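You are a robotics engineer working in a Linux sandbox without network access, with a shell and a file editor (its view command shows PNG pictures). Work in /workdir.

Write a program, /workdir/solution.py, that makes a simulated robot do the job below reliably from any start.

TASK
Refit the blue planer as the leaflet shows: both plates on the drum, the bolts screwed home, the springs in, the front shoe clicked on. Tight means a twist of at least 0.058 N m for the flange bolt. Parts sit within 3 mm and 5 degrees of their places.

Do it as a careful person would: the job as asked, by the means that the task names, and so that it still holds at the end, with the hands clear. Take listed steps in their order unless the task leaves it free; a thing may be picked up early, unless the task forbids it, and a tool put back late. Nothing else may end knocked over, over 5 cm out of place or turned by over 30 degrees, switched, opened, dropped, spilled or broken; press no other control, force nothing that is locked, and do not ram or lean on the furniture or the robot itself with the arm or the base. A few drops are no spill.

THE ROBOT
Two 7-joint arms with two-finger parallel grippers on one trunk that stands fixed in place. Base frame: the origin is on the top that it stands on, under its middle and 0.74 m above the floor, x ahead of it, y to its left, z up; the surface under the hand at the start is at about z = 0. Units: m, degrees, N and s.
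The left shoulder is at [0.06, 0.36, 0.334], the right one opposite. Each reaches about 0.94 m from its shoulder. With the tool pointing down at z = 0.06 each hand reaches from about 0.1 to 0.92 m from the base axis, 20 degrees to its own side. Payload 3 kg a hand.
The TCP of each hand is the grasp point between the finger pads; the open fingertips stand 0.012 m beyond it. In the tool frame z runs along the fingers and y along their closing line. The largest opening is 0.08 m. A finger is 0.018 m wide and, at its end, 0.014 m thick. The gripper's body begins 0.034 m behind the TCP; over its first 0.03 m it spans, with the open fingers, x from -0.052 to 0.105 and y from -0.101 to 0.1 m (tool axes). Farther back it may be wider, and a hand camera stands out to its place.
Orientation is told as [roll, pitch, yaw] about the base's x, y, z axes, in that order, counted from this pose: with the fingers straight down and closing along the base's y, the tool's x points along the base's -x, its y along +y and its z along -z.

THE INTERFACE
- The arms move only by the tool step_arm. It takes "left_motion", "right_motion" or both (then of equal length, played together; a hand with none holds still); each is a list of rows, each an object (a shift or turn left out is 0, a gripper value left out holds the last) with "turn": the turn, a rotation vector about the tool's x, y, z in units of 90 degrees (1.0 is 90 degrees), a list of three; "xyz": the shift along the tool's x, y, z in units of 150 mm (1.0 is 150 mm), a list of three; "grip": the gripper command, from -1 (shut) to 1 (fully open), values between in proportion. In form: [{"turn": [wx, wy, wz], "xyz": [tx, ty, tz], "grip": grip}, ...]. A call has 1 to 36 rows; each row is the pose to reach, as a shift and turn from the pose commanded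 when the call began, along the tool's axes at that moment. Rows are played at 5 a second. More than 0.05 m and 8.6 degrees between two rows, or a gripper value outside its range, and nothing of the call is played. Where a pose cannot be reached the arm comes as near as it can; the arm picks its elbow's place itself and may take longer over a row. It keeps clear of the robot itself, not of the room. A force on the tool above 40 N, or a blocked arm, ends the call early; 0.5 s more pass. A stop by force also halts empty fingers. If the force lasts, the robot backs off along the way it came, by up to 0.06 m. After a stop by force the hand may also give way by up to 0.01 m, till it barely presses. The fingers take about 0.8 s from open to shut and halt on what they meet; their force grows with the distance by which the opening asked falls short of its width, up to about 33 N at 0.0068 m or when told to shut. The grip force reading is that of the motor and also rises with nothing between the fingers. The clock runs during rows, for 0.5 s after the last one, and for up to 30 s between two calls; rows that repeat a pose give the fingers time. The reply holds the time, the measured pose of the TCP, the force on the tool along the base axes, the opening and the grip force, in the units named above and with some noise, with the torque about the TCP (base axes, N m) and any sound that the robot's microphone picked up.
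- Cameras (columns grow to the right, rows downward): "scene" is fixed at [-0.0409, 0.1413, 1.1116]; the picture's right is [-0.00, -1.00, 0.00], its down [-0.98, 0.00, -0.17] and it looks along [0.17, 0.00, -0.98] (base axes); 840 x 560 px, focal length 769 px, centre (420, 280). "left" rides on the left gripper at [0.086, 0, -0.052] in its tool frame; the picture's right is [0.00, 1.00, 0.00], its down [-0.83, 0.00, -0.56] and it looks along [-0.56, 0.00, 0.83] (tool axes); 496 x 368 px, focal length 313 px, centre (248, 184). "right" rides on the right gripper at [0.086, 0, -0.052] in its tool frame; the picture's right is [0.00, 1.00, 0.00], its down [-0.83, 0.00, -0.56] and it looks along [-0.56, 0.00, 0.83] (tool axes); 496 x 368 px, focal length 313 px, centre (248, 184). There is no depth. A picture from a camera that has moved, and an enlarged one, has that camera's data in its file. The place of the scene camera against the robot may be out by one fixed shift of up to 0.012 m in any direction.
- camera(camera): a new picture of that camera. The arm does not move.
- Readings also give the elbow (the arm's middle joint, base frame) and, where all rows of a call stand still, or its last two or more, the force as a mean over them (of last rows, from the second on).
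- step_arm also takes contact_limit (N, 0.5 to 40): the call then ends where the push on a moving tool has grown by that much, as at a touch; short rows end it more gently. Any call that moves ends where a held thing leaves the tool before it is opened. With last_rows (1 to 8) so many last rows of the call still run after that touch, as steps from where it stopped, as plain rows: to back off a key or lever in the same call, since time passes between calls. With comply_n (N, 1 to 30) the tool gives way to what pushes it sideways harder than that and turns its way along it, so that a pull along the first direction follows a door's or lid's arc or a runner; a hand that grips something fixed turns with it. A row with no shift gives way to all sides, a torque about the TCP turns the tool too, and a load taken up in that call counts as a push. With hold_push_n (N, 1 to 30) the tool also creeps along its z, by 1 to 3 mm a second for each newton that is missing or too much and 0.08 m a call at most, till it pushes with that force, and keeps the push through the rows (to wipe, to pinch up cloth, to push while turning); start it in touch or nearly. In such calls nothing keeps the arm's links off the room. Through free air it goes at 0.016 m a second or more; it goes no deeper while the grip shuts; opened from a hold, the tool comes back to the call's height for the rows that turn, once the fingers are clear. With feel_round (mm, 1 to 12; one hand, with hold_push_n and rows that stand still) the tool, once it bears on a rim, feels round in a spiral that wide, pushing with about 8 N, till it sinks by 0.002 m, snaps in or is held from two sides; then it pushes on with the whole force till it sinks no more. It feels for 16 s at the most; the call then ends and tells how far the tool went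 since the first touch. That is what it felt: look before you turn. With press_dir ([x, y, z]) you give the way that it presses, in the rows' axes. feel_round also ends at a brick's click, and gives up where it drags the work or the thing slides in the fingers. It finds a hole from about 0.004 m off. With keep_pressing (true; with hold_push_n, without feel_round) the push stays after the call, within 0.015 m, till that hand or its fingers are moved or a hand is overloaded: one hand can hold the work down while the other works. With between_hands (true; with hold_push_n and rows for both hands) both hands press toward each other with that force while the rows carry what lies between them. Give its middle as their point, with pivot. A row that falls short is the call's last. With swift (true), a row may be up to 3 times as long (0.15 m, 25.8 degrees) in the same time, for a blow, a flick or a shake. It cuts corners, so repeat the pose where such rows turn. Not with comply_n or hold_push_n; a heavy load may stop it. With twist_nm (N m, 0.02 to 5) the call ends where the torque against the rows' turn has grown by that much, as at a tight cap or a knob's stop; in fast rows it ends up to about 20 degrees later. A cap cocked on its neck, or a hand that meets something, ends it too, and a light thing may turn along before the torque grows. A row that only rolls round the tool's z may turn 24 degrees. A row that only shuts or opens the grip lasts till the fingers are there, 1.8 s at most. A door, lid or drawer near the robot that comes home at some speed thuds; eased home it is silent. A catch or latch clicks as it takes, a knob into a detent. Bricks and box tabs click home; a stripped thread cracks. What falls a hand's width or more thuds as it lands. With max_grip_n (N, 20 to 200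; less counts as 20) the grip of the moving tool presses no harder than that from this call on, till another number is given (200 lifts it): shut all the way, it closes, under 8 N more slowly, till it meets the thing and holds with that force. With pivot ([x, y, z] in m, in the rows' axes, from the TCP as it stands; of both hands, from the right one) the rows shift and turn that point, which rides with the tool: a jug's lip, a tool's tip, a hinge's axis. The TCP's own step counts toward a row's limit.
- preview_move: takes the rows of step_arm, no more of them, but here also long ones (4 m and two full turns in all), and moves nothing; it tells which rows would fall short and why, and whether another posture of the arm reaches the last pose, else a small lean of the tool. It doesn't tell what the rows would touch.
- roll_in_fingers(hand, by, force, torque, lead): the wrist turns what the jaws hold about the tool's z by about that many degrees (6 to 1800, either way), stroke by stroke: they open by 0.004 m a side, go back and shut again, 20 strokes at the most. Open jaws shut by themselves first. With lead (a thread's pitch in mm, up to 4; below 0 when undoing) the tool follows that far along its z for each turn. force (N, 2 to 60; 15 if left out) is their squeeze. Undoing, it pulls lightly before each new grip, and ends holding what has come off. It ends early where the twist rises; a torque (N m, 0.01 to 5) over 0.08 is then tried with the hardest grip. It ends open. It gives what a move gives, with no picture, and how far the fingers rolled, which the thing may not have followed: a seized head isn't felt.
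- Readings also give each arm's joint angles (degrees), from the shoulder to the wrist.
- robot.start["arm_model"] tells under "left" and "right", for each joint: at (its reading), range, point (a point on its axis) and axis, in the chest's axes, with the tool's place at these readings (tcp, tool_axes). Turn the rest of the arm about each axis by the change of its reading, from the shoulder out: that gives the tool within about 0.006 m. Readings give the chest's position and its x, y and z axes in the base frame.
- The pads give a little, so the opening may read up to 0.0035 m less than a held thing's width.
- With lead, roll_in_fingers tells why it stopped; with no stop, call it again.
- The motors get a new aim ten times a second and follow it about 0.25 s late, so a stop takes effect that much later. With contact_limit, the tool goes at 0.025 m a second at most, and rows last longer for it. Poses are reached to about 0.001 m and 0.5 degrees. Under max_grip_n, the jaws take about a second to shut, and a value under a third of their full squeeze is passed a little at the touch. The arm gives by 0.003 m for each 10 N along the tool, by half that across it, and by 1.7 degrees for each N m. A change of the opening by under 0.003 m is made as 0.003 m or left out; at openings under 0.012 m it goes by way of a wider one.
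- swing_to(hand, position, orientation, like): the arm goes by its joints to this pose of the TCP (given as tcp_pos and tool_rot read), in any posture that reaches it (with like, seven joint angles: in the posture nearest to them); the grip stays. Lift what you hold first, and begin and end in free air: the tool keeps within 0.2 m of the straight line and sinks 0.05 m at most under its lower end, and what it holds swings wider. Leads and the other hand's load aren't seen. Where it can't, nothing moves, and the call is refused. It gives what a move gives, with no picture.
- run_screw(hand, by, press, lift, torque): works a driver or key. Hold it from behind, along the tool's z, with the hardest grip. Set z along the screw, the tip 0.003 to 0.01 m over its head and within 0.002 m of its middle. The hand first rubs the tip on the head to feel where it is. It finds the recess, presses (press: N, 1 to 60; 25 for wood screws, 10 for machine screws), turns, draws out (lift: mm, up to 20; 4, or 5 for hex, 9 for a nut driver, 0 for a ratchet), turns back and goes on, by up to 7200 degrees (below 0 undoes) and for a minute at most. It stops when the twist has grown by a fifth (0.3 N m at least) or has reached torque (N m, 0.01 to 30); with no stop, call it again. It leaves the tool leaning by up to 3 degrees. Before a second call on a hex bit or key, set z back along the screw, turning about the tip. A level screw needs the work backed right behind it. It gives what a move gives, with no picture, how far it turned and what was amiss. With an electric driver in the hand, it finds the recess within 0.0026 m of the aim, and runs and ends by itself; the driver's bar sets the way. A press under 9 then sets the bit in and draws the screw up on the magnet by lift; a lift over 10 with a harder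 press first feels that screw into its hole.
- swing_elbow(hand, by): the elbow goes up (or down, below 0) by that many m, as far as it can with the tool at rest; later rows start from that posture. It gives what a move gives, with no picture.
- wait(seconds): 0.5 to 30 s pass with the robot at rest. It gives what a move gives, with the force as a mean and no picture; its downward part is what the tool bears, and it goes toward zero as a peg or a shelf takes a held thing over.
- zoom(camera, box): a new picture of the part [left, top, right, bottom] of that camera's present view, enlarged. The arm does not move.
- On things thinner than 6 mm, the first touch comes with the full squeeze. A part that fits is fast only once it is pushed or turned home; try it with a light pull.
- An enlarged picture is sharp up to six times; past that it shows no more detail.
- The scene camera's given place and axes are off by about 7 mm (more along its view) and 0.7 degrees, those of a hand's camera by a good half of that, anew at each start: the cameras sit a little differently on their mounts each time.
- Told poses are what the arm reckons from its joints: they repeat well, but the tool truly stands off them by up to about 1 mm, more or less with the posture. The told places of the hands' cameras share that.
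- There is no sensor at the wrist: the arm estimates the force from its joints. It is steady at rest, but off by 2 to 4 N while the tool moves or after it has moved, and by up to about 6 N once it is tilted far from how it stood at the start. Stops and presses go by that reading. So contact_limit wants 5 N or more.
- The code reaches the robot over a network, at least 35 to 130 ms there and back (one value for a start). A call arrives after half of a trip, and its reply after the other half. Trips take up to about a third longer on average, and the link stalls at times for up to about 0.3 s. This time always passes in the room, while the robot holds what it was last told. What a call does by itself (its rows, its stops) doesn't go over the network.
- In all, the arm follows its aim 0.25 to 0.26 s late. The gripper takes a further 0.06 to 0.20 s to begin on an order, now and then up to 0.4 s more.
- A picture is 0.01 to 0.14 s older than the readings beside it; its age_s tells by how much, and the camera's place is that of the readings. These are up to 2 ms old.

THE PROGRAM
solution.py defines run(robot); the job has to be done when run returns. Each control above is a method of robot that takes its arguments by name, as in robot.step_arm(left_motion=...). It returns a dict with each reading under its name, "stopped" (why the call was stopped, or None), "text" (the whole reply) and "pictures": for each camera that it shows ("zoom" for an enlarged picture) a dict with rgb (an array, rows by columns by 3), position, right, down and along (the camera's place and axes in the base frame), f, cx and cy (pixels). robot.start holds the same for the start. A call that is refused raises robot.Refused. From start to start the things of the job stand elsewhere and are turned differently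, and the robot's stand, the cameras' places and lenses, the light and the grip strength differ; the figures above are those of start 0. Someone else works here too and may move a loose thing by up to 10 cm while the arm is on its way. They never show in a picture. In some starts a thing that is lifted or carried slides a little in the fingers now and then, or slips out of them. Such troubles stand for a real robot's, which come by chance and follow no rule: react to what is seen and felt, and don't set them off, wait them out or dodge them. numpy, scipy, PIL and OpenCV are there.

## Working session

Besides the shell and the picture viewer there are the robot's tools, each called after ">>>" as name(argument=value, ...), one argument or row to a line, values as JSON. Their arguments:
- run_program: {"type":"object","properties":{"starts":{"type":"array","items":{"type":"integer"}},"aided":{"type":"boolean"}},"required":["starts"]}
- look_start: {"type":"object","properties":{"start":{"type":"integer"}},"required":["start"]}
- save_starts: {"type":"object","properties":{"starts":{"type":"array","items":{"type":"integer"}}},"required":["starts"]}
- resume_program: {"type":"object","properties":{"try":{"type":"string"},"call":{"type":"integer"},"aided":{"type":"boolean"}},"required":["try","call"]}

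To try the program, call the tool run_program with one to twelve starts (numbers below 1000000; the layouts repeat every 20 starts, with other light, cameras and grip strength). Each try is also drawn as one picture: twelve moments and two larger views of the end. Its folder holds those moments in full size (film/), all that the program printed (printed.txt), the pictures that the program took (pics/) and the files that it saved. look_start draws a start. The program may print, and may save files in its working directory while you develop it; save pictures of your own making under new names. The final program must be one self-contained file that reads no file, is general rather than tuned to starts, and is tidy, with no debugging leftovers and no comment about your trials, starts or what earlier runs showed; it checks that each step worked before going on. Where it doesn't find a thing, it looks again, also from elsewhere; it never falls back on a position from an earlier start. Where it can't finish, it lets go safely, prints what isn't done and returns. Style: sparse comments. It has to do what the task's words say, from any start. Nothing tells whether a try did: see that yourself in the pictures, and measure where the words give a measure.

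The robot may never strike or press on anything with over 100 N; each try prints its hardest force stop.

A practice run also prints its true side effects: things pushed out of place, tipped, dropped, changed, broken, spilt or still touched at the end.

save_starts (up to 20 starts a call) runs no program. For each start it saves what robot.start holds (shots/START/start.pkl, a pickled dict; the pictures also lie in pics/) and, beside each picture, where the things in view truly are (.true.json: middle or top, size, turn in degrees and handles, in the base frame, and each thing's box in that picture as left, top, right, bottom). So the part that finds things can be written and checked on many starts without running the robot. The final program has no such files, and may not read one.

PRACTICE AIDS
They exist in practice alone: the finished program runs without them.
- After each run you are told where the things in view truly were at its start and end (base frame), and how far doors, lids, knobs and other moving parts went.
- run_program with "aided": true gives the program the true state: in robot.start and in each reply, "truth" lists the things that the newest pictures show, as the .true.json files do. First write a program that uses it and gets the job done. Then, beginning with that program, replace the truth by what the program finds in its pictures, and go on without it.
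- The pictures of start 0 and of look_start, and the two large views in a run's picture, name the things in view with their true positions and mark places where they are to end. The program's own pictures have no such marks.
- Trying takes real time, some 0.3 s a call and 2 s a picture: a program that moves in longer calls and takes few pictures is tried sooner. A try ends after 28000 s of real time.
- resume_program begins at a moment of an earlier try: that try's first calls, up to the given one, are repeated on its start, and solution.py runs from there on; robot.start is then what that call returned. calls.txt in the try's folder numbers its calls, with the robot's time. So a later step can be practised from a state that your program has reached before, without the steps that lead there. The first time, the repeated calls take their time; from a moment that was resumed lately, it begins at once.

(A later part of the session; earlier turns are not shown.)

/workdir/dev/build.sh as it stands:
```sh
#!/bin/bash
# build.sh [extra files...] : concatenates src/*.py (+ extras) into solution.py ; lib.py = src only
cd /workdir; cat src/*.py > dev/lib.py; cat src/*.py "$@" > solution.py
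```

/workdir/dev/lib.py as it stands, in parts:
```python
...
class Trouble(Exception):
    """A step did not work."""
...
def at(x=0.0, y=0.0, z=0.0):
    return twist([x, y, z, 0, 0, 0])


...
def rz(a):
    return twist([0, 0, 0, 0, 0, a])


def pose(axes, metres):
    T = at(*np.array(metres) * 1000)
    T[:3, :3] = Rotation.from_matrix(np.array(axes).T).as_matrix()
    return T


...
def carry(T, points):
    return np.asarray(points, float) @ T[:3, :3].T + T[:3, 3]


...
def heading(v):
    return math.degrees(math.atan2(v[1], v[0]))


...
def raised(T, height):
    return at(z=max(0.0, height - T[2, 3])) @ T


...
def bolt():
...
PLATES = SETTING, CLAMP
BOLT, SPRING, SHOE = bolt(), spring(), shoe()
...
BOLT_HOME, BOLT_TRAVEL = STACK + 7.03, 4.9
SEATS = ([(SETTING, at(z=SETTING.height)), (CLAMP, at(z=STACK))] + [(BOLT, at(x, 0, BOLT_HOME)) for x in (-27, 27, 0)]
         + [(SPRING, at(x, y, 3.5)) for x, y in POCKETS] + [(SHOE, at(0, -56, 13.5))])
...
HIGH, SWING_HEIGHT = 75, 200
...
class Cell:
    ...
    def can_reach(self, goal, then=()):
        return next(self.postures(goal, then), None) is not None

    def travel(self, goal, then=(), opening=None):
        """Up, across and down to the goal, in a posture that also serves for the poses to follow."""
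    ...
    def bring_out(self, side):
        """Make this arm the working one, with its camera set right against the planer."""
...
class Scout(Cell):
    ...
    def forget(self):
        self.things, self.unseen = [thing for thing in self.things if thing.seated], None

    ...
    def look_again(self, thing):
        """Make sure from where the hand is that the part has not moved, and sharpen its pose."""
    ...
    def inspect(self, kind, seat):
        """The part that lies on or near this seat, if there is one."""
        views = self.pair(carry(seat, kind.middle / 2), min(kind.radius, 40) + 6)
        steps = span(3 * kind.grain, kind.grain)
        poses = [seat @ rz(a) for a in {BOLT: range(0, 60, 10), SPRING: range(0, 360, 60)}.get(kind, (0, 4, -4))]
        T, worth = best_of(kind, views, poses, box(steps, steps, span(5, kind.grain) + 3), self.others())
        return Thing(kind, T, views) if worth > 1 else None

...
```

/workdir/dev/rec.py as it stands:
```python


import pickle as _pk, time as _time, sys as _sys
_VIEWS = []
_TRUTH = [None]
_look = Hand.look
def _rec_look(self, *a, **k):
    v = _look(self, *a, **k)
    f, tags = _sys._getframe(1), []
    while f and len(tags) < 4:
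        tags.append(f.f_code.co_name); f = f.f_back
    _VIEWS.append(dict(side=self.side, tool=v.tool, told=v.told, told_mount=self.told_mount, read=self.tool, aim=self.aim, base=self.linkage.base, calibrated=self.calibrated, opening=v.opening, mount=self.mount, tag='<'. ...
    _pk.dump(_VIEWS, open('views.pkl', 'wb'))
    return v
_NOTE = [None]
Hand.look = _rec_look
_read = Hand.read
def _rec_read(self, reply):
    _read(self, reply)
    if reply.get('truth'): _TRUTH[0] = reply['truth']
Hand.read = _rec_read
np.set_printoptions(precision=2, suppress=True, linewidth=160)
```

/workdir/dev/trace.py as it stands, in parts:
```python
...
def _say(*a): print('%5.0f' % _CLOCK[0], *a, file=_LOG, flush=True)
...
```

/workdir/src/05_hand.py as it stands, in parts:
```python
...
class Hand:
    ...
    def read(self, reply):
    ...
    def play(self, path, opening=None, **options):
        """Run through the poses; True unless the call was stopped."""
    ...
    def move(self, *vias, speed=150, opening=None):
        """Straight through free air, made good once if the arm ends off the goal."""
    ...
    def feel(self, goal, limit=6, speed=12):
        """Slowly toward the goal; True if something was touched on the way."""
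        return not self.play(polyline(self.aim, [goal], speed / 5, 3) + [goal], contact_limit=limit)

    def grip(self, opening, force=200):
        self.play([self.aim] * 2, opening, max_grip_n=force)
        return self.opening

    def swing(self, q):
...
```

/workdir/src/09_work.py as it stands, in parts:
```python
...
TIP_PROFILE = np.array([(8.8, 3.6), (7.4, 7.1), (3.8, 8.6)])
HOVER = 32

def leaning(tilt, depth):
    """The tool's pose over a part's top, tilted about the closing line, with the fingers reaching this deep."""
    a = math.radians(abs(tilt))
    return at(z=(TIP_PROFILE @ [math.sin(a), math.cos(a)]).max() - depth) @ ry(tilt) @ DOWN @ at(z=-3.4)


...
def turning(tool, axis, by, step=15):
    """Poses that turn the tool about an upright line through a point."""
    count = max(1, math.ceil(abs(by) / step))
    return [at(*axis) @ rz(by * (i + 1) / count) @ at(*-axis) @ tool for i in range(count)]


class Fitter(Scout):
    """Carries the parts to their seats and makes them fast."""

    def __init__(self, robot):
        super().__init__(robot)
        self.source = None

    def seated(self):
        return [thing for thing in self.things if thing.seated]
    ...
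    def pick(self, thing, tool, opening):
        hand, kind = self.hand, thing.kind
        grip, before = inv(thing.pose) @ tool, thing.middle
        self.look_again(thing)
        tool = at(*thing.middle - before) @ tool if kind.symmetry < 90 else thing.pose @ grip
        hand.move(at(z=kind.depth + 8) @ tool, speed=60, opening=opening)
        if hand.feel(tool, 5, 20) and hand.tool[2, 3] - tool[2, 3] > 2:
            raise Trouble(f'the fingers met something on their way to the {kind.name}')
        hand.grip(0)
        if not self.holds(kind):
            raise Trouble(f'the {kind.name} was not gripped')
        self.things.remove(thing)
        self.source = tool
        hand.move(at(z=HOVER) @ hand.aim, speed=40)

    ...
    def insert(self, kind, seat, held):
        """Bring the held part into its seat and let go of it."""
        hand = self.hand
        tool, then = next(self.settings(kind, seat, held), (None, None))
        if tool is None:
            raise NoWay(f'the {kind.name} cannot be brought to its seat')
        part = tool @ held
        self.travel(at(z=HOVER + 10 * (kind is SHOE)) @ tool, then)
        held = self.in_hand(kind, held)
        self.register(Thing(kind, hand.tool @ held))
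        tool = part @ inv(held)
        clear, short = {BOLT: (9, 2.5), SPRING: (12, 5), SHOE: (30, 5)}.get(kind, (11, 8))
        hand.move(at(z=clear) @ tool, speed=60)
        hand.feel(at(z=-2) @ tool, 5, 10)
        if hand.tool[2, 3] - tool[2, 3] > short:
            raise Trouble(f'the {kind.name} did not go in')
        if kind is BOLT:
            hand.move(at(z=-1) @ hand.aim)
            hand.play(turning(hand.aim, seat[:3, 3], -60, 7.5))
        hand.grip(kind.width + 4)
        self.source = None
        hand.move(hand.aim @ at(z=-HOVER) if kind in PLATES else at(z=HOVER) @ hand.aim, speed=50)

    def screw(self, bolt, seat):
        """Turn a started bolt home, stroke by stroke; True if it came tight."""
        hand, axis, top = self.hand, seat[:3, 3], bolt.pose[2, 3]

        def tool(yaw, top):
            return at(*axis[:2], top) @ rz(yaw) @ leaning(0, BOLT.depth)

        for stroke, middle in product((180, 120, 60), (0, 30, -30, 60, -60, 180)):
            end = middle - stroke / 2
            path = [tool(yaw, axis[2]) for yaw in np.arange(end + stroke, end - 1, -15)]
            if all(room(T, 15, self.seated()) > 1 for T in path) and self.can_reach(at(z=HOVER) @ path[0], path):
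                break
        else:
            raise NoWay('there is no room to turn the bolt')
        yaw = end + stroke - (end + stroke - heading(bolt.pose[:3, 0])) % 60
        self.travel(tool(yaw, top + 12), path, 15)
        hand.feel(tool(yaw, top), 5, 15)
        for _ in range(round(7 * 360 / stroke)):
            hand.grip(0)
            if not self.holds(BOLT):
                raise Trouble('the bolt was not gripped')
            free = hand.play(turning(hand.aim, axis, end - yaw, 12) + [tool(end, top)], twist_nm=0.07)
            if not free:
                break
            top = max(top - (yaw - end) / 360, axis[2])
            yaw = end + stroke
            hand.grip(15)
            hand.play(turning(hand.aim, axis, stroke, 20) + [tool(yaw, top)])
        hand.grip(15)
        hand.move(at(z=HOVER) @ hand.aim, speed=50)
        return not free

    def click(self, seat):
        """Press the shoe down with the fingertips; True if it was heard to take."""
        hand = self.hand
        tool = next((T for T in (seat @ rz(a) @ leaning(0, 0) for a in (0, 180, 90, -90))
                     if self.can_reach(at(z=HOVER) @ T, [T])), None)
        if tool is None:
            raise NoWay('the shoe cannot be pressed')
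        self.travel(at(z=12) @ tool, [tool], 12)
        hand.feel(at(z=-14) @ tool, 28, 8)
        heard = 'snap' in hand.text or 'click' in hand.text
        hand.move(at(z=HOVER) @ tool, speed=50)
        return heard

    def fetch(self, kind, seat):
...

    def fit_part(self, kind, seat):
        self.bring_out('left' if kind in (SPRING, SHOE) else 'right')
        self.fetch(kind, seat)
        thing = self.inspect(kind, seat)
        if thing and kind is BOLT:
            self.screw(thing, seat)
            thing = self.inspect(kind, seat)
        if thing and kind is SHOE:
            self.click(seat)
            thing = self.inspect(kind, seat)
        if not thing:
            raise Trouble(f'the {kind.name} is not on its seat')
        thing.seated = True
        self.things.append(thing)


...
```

```bash
cd /workdir && python3 - <<'E'
p='src/09_work.py'; s=open(p).read()
a=s.index("    def screw(self"); b=s.index("    def click(")
s=s[:a]+'''    def screw(self, bolt, seat):
        """Turn a started bolt home, a sixth of a turn at a time; True if it came tight."""
        hand, top = self.hand, min(bolt.pose[2, 3], seat[2, 3] + BOLT_TRAVEL)

        def tool(yaw, top):
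            return at(*seat[:2, 3], max(top, seat[2, 3])) @ rz(yaw) @ leaning(0, BOLT.depth)

        for start in (30, -150):
            stroke = [tool(start - a, 0) for a in (0, 30, 60)]
            if self.can_reach(at(z=HOVER) @ stroke[0], stroke):
                break
        yaw = start - (start + 5 - heading(bolt.pose[:3, 0])) % 60 + 5
        self.travel(tool(yaw, top + 12), stroke, 16)
        if hand.feel(tool(yaw, top), 6, 15) and hand.tool[2, 3] > tool(yaw, top + 2)[2, 3]:
            raise Trouble('the fingers met something on their way to the bolt')
        for _ in range(38):
            by = max(10, yaw - start + 60)
            tight = hand.roll(by, TIGHT)
            if tight:
                break
            yaw, top = yaw - by + 60, top - by / 360
            hand.play(turning(hand.aim, seat[:3, 3], 40, 20) + [tool(yaw, top)] * 2, 16)
        hand.move(at(z=HOVER) @ hand.aim, speed=50)
        return tight

'''+s[b:]
s=s.replace("HOVER = 32","HOVER, TIGHT = 32, 0.1")
s=s.replace('''        hand.feel(at(z=-2) @ tool, 5, 10)
        if hand.tool[2, 3] - tool[2, 3] > short:
            raise''','''        hand.feel(at(z=-2) @ tool, 5.5, 10)
        if hand.tool[2, 3] - tool[2, 3] > short and kind not in PLATES:
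            hand.feel_round(3)
        if hand.tool[2, 3] - tool[2, 3] > short:
            raise''')
s=s.replace("hand.feel(tool, 5, 20)","hand.feel(tool, 6, 20)")
a=s.index("    def fit_part(")
s=s[:a]+'''    def fasten(self, thing, seat):
        """Make a part that lies on its seat fast; the part as it is then seen, if it is home."""
        kind = thing.kind
        if kind is BOLT and in_place(thing, seat, 2.5, 8, 14):
            thing = self.screw(thing, seat) and self.inspect(kind, seat)
        elif kind is SHOE and in_place(thing, seat, 2.5, 5, 5):
            thing = self.click(seat) and self.inspect(kind, seat)
        elif kind in (BOLT, SHOE):
            return None
        return thing if thing and in_place(thing, seat, *((2, 4.5, 8) if kind is SPRING else (1.6, 1.5, 3))) else None

    def recover(self):
        """Put back what is held, draw the hand up and forget where the loose parts were."""
        hand, source, self.source = self.hand, self.source, None
        with suppress(Trouble, self.robot.Refused):
            hand.aim = hand.tool
            if source is not None and hand.opening > 2:
                hand.move(at(z=HOVER) @ hand.aim, speed=50)
                self.travel(at(z=HOVER) @ source)
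                hand.feel(source, 6, 20)
            hand.grip(max(hand.opening, 12) + 4)
            hand.move(at(z=HOVER) @ hand.aim, speed=50)
        self.forget()

    def fit_part(self, kind, seat):
        sides = ['left', 'right'] if kind in (SPRING, SHOE) else ['right', 'left']
        for attempt in range(4):
            try:
                self.bring_out(sides[0])
                thing = self.inspect(kind, seat) if attempt else None
                if thing is None:
                    self.fetch(kind, seat)
                    thing = self.inspect(kind, seat)
                thing = thing and self.fasten(thing, seat)
                if not thing:
                    raise Trouble(f'the {kind.name} is not home')
                thing.seated = True
                return self.things.append(thing)
            except (Trouble, self.robot.Refused) as trouble:
                print(f'Trying again: {trouble}.')
                self.recover()
                if isinstance(trouble, NoWay):
                    sides.reverse()
        raise Trouble(f'the {kind.name} could not be fitted')


def run(robot):
    fitter = Fitter(robot)
    for kind, seat in SEATS:
        try:
            fitter.fit_part(kind, seat)
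        except Trouble as trouble:
            print(trouble)
    fitter.hand.move(raised(fitter.hand.aim, SWING_HEIGHT))
'''
s=s.replace('''class Fitter(Scout):''','''def in_place(thing, seat, beside, above, turn):
    """Whether a part is within these mm and degrees of a seat."""
    kind = thing.kind
    off = thing.middle - carry(seat, kind.middle)
    yaw = (heading(thing.pose[:3, 0]) + kind.symmetry / 2) % kind.symmetry - kind.symmetry / 2
    return (np.hypot(*off[:2]) < beside and off[2] < above and thing.tilt < turn
            and (kind.symmetry < 90 or abs(yaw) < turn))


class Fitter(Scout):''')
open(p,'w').write(s)
p='src/05_hand.py'; s=open(p).read()
s=s.replace('''    def grip(self, opening, force=200):
        self.play([self.aim] * 2, opening, max_grip_n=force)
        return self.opening
''','''    def feel_round(self, reach):
        """Press down lightly and feel round for a hole."""
        self.play([self.aim] * 2, hold_push_n=5, feel_round=reach, press_dir=(-self.aim[2, :3]).tolist())

    def grip(self, opening):
        self.play([self.aim] * 2, opening)

    def roll(self, by, torque):
        """One stroke on a screw's head; True if the torque was reached."""
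        self.read(self.robot.roll_in_fingers(hand=self.side, by=by, force=15, torque=torque, lead=1))
        self.aim = self.tool
        return 'torque asked' in (self.stopped or '')
''')
open(p,'w').write(s)
E
cat > dev/noscrew.py <<'E'
_fasten = Fitter.fasten
def _quick(self, thing, seat):
    if thing.kind is BOLT: return thing if in_place(thing, seat, 2.5, 8, 14) else None
    return _fasten(self, thing, seat)
Fitter.fasten = _quick
E
cat >> dev/trace.py <<'E'
_print = print
def print(*a, **k):
    if not k: _say('PRINT', *a)
    _print(*a, **k)
E
cat > dev/sum.sh <<'E'
#!/bin/bash
# sum.sh NNN [pattern]: short trace of each start of a run
for d in $(ls -d /workdir/runs/$1_start* | sort -V); do echo "== $(basename $d)"; grep -E "${2:-PRINT|RAISED|None  \[|heard|left the tool}" $d/trace.txt | grep -vE "bring_out|insert  ->|scan \(|pick \(.*-> None|look_again.*-> None" | cut -c1-${3:-200}; done
E
chmod +x dev/sum.sh; dev/build.sh dev/rec.py dev/trace.py dev/noscrew.py
```

```text
(no output)
```

>>> run_program(
  starts=[1,2,4,10,11,15,19,13],
  aided=true,
)

```text
start 1: the program ran to its end; ended at 548 s after 355 calls; force stops 0; side effects: none; picture: runs/034_start1/film.png
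truly, at the start (base frame, m): setting plate middle [0.244, 0.2, 0.021], turned -90.0 degrees; drum clamp plate middle [0.244, 0.148, 0.022], turned -90.0 degrees; shoe spring middle [0.225, -0.071, 0.014], turned -90.0 degrees; shoe spring middle [0.263, -0.071, 0.014], turned -90.0 degrees; flange bolt middle [0.231, 0.105, 0.022], turned -90.0 degrees; flange bolt middle [0.261, 0.105, 0.022], turned -90.0 degrees; flange bolt middle [0.246, 0.081, 0.022], turned -90.0 degrees; front shoe middle [0.244, -0.129, 0.025], turned -90.0 degrees; planer leaflet middle [0.564, 0.235, 0.133], turned -76.0 degrees
truly, at the end (base frame, m): setting plate middle [0.377, -0.04, 0.153], turned -89.0 degrees; drum clamp plate middle [0.377, -0.04, 0.156], turned -90.0 degrees; shoe spring middle [0.355, -0.096, 0.147], turned -116.0 degrees; shoe spring middle [0.398, -0.096, 0.147], turned -65.0 degrees; flange bolt middle [0.404, -0.04, 0.16], turned -120.0 degrees; flange bolt middle [0.35, -0.04, 0.16], turned -119.0 degrees; flange bolt middle [0.377, -0.04, 0.16], turned -120.0 degrees; front shoe middle [0.377, -0.096, 0.149], turned -90.0 degrees; pivot nut middle [0.377, -0.42, 0.049], turned -90.0 degrees
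Trying again: the left arm fell short.

start 2: the program ran to its end; ended at 720 s after 425 calls; force stops 0; side effects: none; picture: runs/034_start2/film.png
truly, at the start (base frame, m): setting plate middle [0.194, 0.25, 0.021], turned -90.0 degrees; drum clamp plate middle [0.194, 0.198, 0.022], turned -90.0 degrees; shoe spring middle [0.175, -0.021, 0.014], turned -90.0 degrees; shoe spring middle [0.213, -0.021, 0.014], turned -90.0 degrees; flange bolt middle [0.181, 0.155, 0.022], turned -90.0 degrees; flange bolt middle [0.211, 0.155, 0.022], turned -90.0 degrees; flange bolt middle [0.201, 0.115, 0.019], turned 66.0 degrees; front shoe middle [0.194, -0.079, 0.025], turned -90.0 degrees; planer leaflet middle [0.541, 0.347, 0.133], turned -93.0 degrees
truly, at the end (base frame, m): setting plate middle [0.327, 0.01, 0.153], turned -89.0 degrees; drum clamp plate middle [0.327, 0.01, 0.156], turned -90.0 degrees; shoe spring middle [0.305, -0.046, 0.147], turned -112.0 degrees; shoe spring middle [0.349, -0.046, 0.147], turned -112.0 degrees; flange bolt middle [0.3, 0.01, 0.16], turned -120.0 degrees; flange bolt middle [0.354, 0.01, 0.16], turned -119.0 degrees; flange bolt middle [0.201, 0.115, 0.019], turned 66.0 degrees; front shoe middle [0.327, -0.046, 0.149], turned -90.0 degrees; pivot nut middle [0.327, -0.37, 0.049], turned -90.0 degrees
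Trying again: there is no way to grip the bolt.
Trying again: there is no way to grip the bolt.
Trying again: there is no way to grip the bolt.
Trying again: there is no way to grip the bolt.
the bolt could not be fitted
Trying again: there is no way to grip the spring.

start 4: the program ran to its end; ended at 633 s after 379 calls; force stops 1, the hardest at 40 N; side effects: none; picture: runs/034_start4/film.png
truly, at the start (base frame, m): setting plate middle [0.194, 0.25, 0.021], turned -90.0 degrees; drum clamp plate middle [0.194, 0.198, 0.022], turned -90.0 degrees; shoe spring middle [0.175, -0.021, 0.014], turned -90.0 degrees; shoe spring middle [0.213, -0.021, 0.014], turned -90.0 degrees; flange bolt middle [0.181, 0.155, 0.022], turned -90.0 degrees; flange bolt middle [0.211, 0.155, 0.022], turned -90.0 degrees; flange bolt middle [0.216, 0.12, 0.022], turned 29.0 degrees; front shoe middle [0.194, -0.079, 0.025], turned -90.0 degrees; planer leaflet middle [0.545, 0.333, 0.133], turned -80.0 degrees
truly, at the end (base frame, m): setting plate middle [0.327, 0.01, 0.153], turned -90.0 degrees; drum clamp plate middle [0.327, 0.01, 0.156], turned -90.0 degrees; shoe spring middle [0.305, -0.046, 0.147], turned -112.0 degrees; shoe spring middle [0.349, -0.046, 0.147], turned -114.0 degrees; flange bolt middle [0.3, 0.01, 0.16], turned -119.0 degrees; flange bolt middle [0.354, 0.01, 0.16], turned -119.0 degrees; flange bolt middle [0.327, 0.01, 0.16], turned 0.0 degrees; front shoe middle [0.327, -0.046, 0.149], turned -90.0 degrees; pivot nut middle [0.327, -0.37, 0.049], turned -90.0 degrees
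Trying again: there is no way to grip the spring.

start 10: the program ran to its end; ended at 508 s after 344 calls; force stops 0; side effects: none; picture: runs/034_start10/film.png
truly, at the start (base frame, m): setting plate middle [0.194, 0.2, 0.021], turned -90.0 degrees; drum clamp plate middle [0.194, 0.148, 0.022], turned -90.0 degrees; shoe spring middle [0.175, -0.071, 0.014], turned -90.0 degrees; shoe spring middle [0.213, -0.071, 0.014], turned -90.0 degrees; flange bolt middle [0.181, 0.105, 0.022], turned -90.0 degrees; flange bolt middle [0.211, 0.105, 0.022], turned -90.0 degrees; flange bolt middle [0.196, 0.081, 0.022], turned -90.0 degrees; front shoe middle [0.194, -0.129, 0.025], turned -90.0 degrees; planer leaflet middle [0.525, 0.27, 0.133], turned -83.0 degrees
truly, at the end (base frame, m): setting plate middle [0.327, -0.04, 0.153], turned -89.0 degrees; drum clamp plate middle [0.327, -0.04, 0.156], turned -90.0 degrees; shoe spring middle [0.304, -0.096, 0.147], turned -112.0 degrees; shoe spring middle [0.348, -0.096, 0.147], turned -66.0 degrees; flange bolt middle [0.327, -0.04, 0.16], turned -120.0 degrees; flange bolt middle [0.3, -0.04, 0.16], turned -121.0 degrees; flange bolt middle [0.354, -0.04, 0.16], turned -121.0 degrees; front shoe middle [0.327, -0.096, 0.149], turned -90.0 degrees; pivot nut middle [0.327, -0.42, 0.049], turned -90.0 degrees

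start 11: the program ran to its end; ended at 458 s after 314 calls; force stops 0; side effects: none; picture: runs/034_start11/film.png
truly, at the start (base frame, m): setting plate middle [0.244, 0.15, 0.021], turned -90.0 degrees; drum clamp plate middle [0.244, 0.098, 0.022], turned -90.0 degrees; shoe spring middle [0.225, -0.121, 0.014], turned -90.0 degrees; shoe spring middle [0.263, -0.121, 0.014], turned -90.0 degrees; flange bolt middle [0.231, 0.055, 0.022], turned -90.0 degrees; flange bolt middle [0.261, 0.055, 0.022], turned -90.0 degrees; flange bolt middle [0.246, 0.031, 0.022], turned -90.0 degrees; front shoe middle [0.317, -0.345, 0.017], turned 36.0 degrees; planer leaflet middle [0.579, 0.168, 0.133], turned -75.0 degrees
truly, at the end (base frame, m): setting plate middle [0.377, -0.09, 0.153], turned -90.0 degrees; drum clamp plate middle [0.377, -0.09, 0.156], turned -90.0 degrees; shoe spring middle [0.355, -0.146, 0.147], turned -89.0 degrees; shoe spring middle [0.399, -0.146, 0.147], turned -67.0 degrees; flange bolt middle [0.35, -0.09, 0.16], turned -119.0 degrees; flange bolt middle [0.377, -0.09, 0.16], turned -119.0 degrees; flange bolt middle [0.404, -0.09, 0.16], turned -119.0 degrees; front shoe middle [0.377, -0.146, 0.149], turned 90.0 degrees; pivot nut middle [0.377, -0.47, 0.049], turned -90.0 degrees

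start 15: the program ran to its end; ended at 495 s after 332 calls; force stops 1, the hardest at 40 N; side effects: none; picture: runs/034_start15/film.png
truly, at the start (base frame, m): setting plate middle [0.244, 0.25, 0.021], turned -90.0 degrees; drum clamp plate middle [0.244, 0.198, 0.022], turned -90.0 degrees; shoe spring middle [0.225, -0.021, 0.014], turned -90.0 degrees; shoe spring middle [0.263, -0.021, 0.014], turned -90.0 degrees; flange bolt middle [0.231, 0.155, 0.022], turned -90.0 degrees; flange bolt middle [0.261, 0.155, 0.022], turned -90.0 degrees; flange bolt middle [0.246, 0.131, 0.022], turned -90.0 degrees; front shoe middle [0.241, -0.167, 0.017], turned 73.0 degrees; planer leaflet middle [0.561, 0.309, 0.133], turned -77.0 degrees
truly, at the end (base frame, m): setting plate middle [0.377, 0.01, 0.153], turned -90.0 degrees; drum clamp plate middle [0.377, 0.01, 0.156], turned -90.0 degrees; shoe spring middle [0.355, -0.046, 0.147], turned -89.0 degrees; shoe spring middle [0.399, -0.046, 0.147], turned -67.0 degrees; flange bolt middle [0.35, 0.01, 0.16], turned -120.0 degrees; flange bolt middle [0.377, 0.01, 0.16], turned -119.0 degrees; flange bolt middle [0.404, 0.01, 0.16], turned -121.0 degrees; front shoe middle [0.377, -0.046, 0.149], turned 90.0 degrees; pivot nut middle [0.377, -0.37, 0.049], turned -90.0 degrees

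start 19: the program ran to its end; ended at 461 s after 302 calls; force stops 1, the hardest at 40 N; side effects: none; picture: runs/034_start19/film.png
truly, at the start (base frame, m): setting plate middle [0.244, 0.1, 0.021], turned -90.0 degrees; drum clamp plate middle [0.244, 0.048, 0.022], turned -90.0 degrees; shoe spring middle [0.211, -0.149, 0.014], turned 12.0 degrees; shoe spring middle [0.263, -0.171, 0.014], turned -90.0 degrees; flange bolt middle [0.231, 0.005, 0.022], turned -90.0 degrees; flange bolt middle [0.261, 0.005, 0.022], turned -90.0 degrees; flange bolt middle [0.246, -0.019, 0.022], turned -90.0 degrees; front shoe middle [0.244, -0.229, 0.025], turned -90.0 degrees; planer leaflet middle [0.58, 0.248, 0.133], turned -84.0 degrees; pivot nut middle [0.377, -0.52, 0.049], turned -90.0 degrees
truly, at the end (base frame, m): setting plate middle [0.377, -0.14, 0.153], turned -90.0 degrees; drum clamp plate middle [0.377, -0.14, 0.156], turned -90.0 degrees; shoe spring middle [0.354, -0.196, 0.147], turned 26.0 degrees; shoe spring middle [0.398, -0.196, 0.147], turned -66.0 degrees; flange bolt middle [0.35, -0.14, 0.16], turned -120.0 degrees; flange bolt middle [0.377, -0.14, 0.16], turned -119.0 degrees; flange bolt middle [0.404, -0.14, 0.16], turned -120.0 degrees; front shoe middle [0.377, -0.196, 0.149], turned -90.0 degrees; pivot nut middle [0.377, -0.52, 0.049], turned -90.0 degrees

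start 13: the program ran to its end; ended at 879 s after 454 calls; force stops 0; side effects: none; picture: runs/034_start13/film.png
truly, at the start (base frame, m): setting plate middle [0.244, 0.3, 0.021], turned -90.0 degrees; drum clamp plate middle [0.244, 0.248, 0.022], turned -90.0 degrees; shoe spring middle [0.225, 0.001, 0.014], turned -76.0 degrees; shoe spring middle [0.266, 0.007, 0.014], turned -69.0 degrees; flange bolt middle [0.231, 0.205, 0.022], turned -90.0 degrees; flange bolt middle [0.261, 0.205, 0.022], turned -90.0 degrees; flange bolt middle [0.246, 0.181, 0.022], turned -90.0 degrees; front shoe middle [0.227, -0.094, 0.017], turned 113.0 degrees; planer leaflet middle [0.619, 0.373, 0.133], turned -94.0 degrees
truly, at the end (base frame, m): setting plate middle [0.377, 0.061, 0.153], turned -90.0 degrees; drum clamp plate middle [0.377, 0.06, 0.156], turned -90.0 degrees; shoe spring middle [0.355, 0.004, 0.147], turned 21.0 degrees; shoe spring middle [0.266, 0.007, 0.014], turned -69.0 degrees; flange bolt middle [0.35, 0.06, 0.16], turned -120.0 degrees; flange bolt middle [0.377, 0.06, 0.16], turned -119.0 degrees; flange bolt middle [0.404, 0.06, 0.16], turned -119.0 degrees; front shoe middle [0.377, 0.004, 0.149], turned 90.0 degrees; pivot nut middle [0.377, -0.32, 0.049], turned -90.0 degrees
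Trying again: there is no way to grip the spring.
Trying again: there is no way to grip the spring.
Trying again: there is no way to grip the spring.
Trying again: there is no way to grip the spring.
the spring could not be fitted
```

```bash
cd /workdir; dev/sum.sh 034
```

```text
== 034_start1
  381 pick (spring@[-151.4  -31.4 -137.5] yaw 117 tilt 0 err [-1.2 -0.2  0.6] tilt 0, [-151.4  -30.6 -123.6   -8.3    8.3   27.9], 21) RAISED Trouble the left arm fell short []
  381 PRINT Trying again: the left arm fell short.
  385 recover () -> None  [0s] 
  539    stop: stopped in row 17 (left hand): the force on the tool changed by as much as was asked; the  ['heard: snap'] at [ -0.03 -56.2   25.03] F [-1.4 -0.8  0.9] o 11.6
== 034_start2
  268 PRINT Trying again: there is no way to grip the bolt.
  272 recover () -> None  [0s] 
  332 PRINT Trying again: there is no way to grip the bolt.
  344 recover () -> None  [0s] 
  391 PRINT Trying again: there is no way to grip the bolt.
  400 recover () -> None  [0s] 
  444 PRINT Trying again: there is no way to grip the bolt.
  454 recover () -> None  [0s] 
  454 PRINT the bolt could not be fitted
  532 PRINT Trying again: there is no way to grip the spring.
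  564 recover () -> None  [0s] 
  712    stop: stopped in row 15 (left hand): the force on the tool changed by as much as was asked; the  ['heard: snap'] at [ -0.8  -56.57  25.52] F [2.1 2.  1.2] o 12.0
== 034_start4
  434 PRINT Trying again: there is no way to grip the spring.
  467 recover () -> None  [0s] 
  623    stop: stopped in row 15 (left hand): the force on the tool changed by as much as was asked; the  ['heard: snap'] at [ -0.75 -56.56  25.36] F [ 1.   0.6 -0.2] o 12.4
== 034_start10
  499    stop: stopped in row 17 (left hand): the force on the tool changed by as much as was asked; the  ['heard: snap'] at [  0.3  -56.7   25.18] F [-0.4 -0.7  1.7] o 11.7
== 034_start11
  450    stop: stopped in row 17 (left hand): the force on the tool changed by as much as was asked; the  ['heard: snap'] at [  0.89 -56.41  25.36] F [-1.6  0.8  2.2] o 12.2
== 034_start13
  437 PRINT Trying again: there is no way to grip the spring.
  470 recover () -> None  [0s] 
  536 PRINT Trying again: there is no way to grip the spring.
  568 recover () -> None  [0s] 
  632 PRINT Trying again: there is no way to grip the spring.
  665 recover () -> None  [0s] 
  737 PRINT Trying again: there is no way to grip the spring.
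  770 recover () -> None  [0s] 
  770 PRINT the spring could not be fitted
  870    stop: stopped in row 17 (left hand): the force on the tool changed by as much as was asked; the  ['heard: snap'] at [  0.12 -56.39  25.62] F [ 0.9 -2.1  2.7] o 12.2
== 034_start15
  485    stop: stopped in row 16 (left hand): the force on the tool changed by as much as was asked; the  ['heard: snap'] at [ -0.03 -57.2   25.33] F [-0.2  0.5  0.1] o 11.7
== 034_start19
  452    stop: stopped in row 17 (left hand): the force on the tool passed its limit at 40 N (the reading ['heard: snap'] at [ -0.22 -56.1   25.41] F [-0.2 -0.7  0.7] o 12.3
```

```bash
cd /workdir && ls && wc -l src/*.py && ls dev
```

```text
dev
pics
runs
shots
solution.py
src
start0
view
  200 src/01_math.py
  116 src/02_models.py
  240 src/03_vision.py
   74 src/04_kinematics.py
  123 src/05_hand.py
   50 src/06_calib.py
  170 src/07_room.py
  124 src/08_search.py
  258 src/09_work.py
 1355 total
base0.py
build.sh
bundle.py
cal010.pkl
e1.py
e2.py
e3.py
e4.py
e5.py
e6.py
e7.py
env.py
fake.py
g1.py
g2.py
g3.py
lib.py
m0.py
m1.py
m2.py
mont.py
mounts010.pkl
mounts010b.pkl
noscrew.py
off.py
ortho.py
parts0.py
poses028.pkl
rec.py
snap.py
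src_v1
state.py
sum.sh
t.py
t2.py
t_arm.py
t_cal.py
t_cal2.py
t_f0.py
t_f1.py
t_fit.py
t_hand.py
t_parts.py
t_planer.py
t_rec.py
t_tiles.py
trace.py
tri.py
tri2.py
x1.py
x2.py
```

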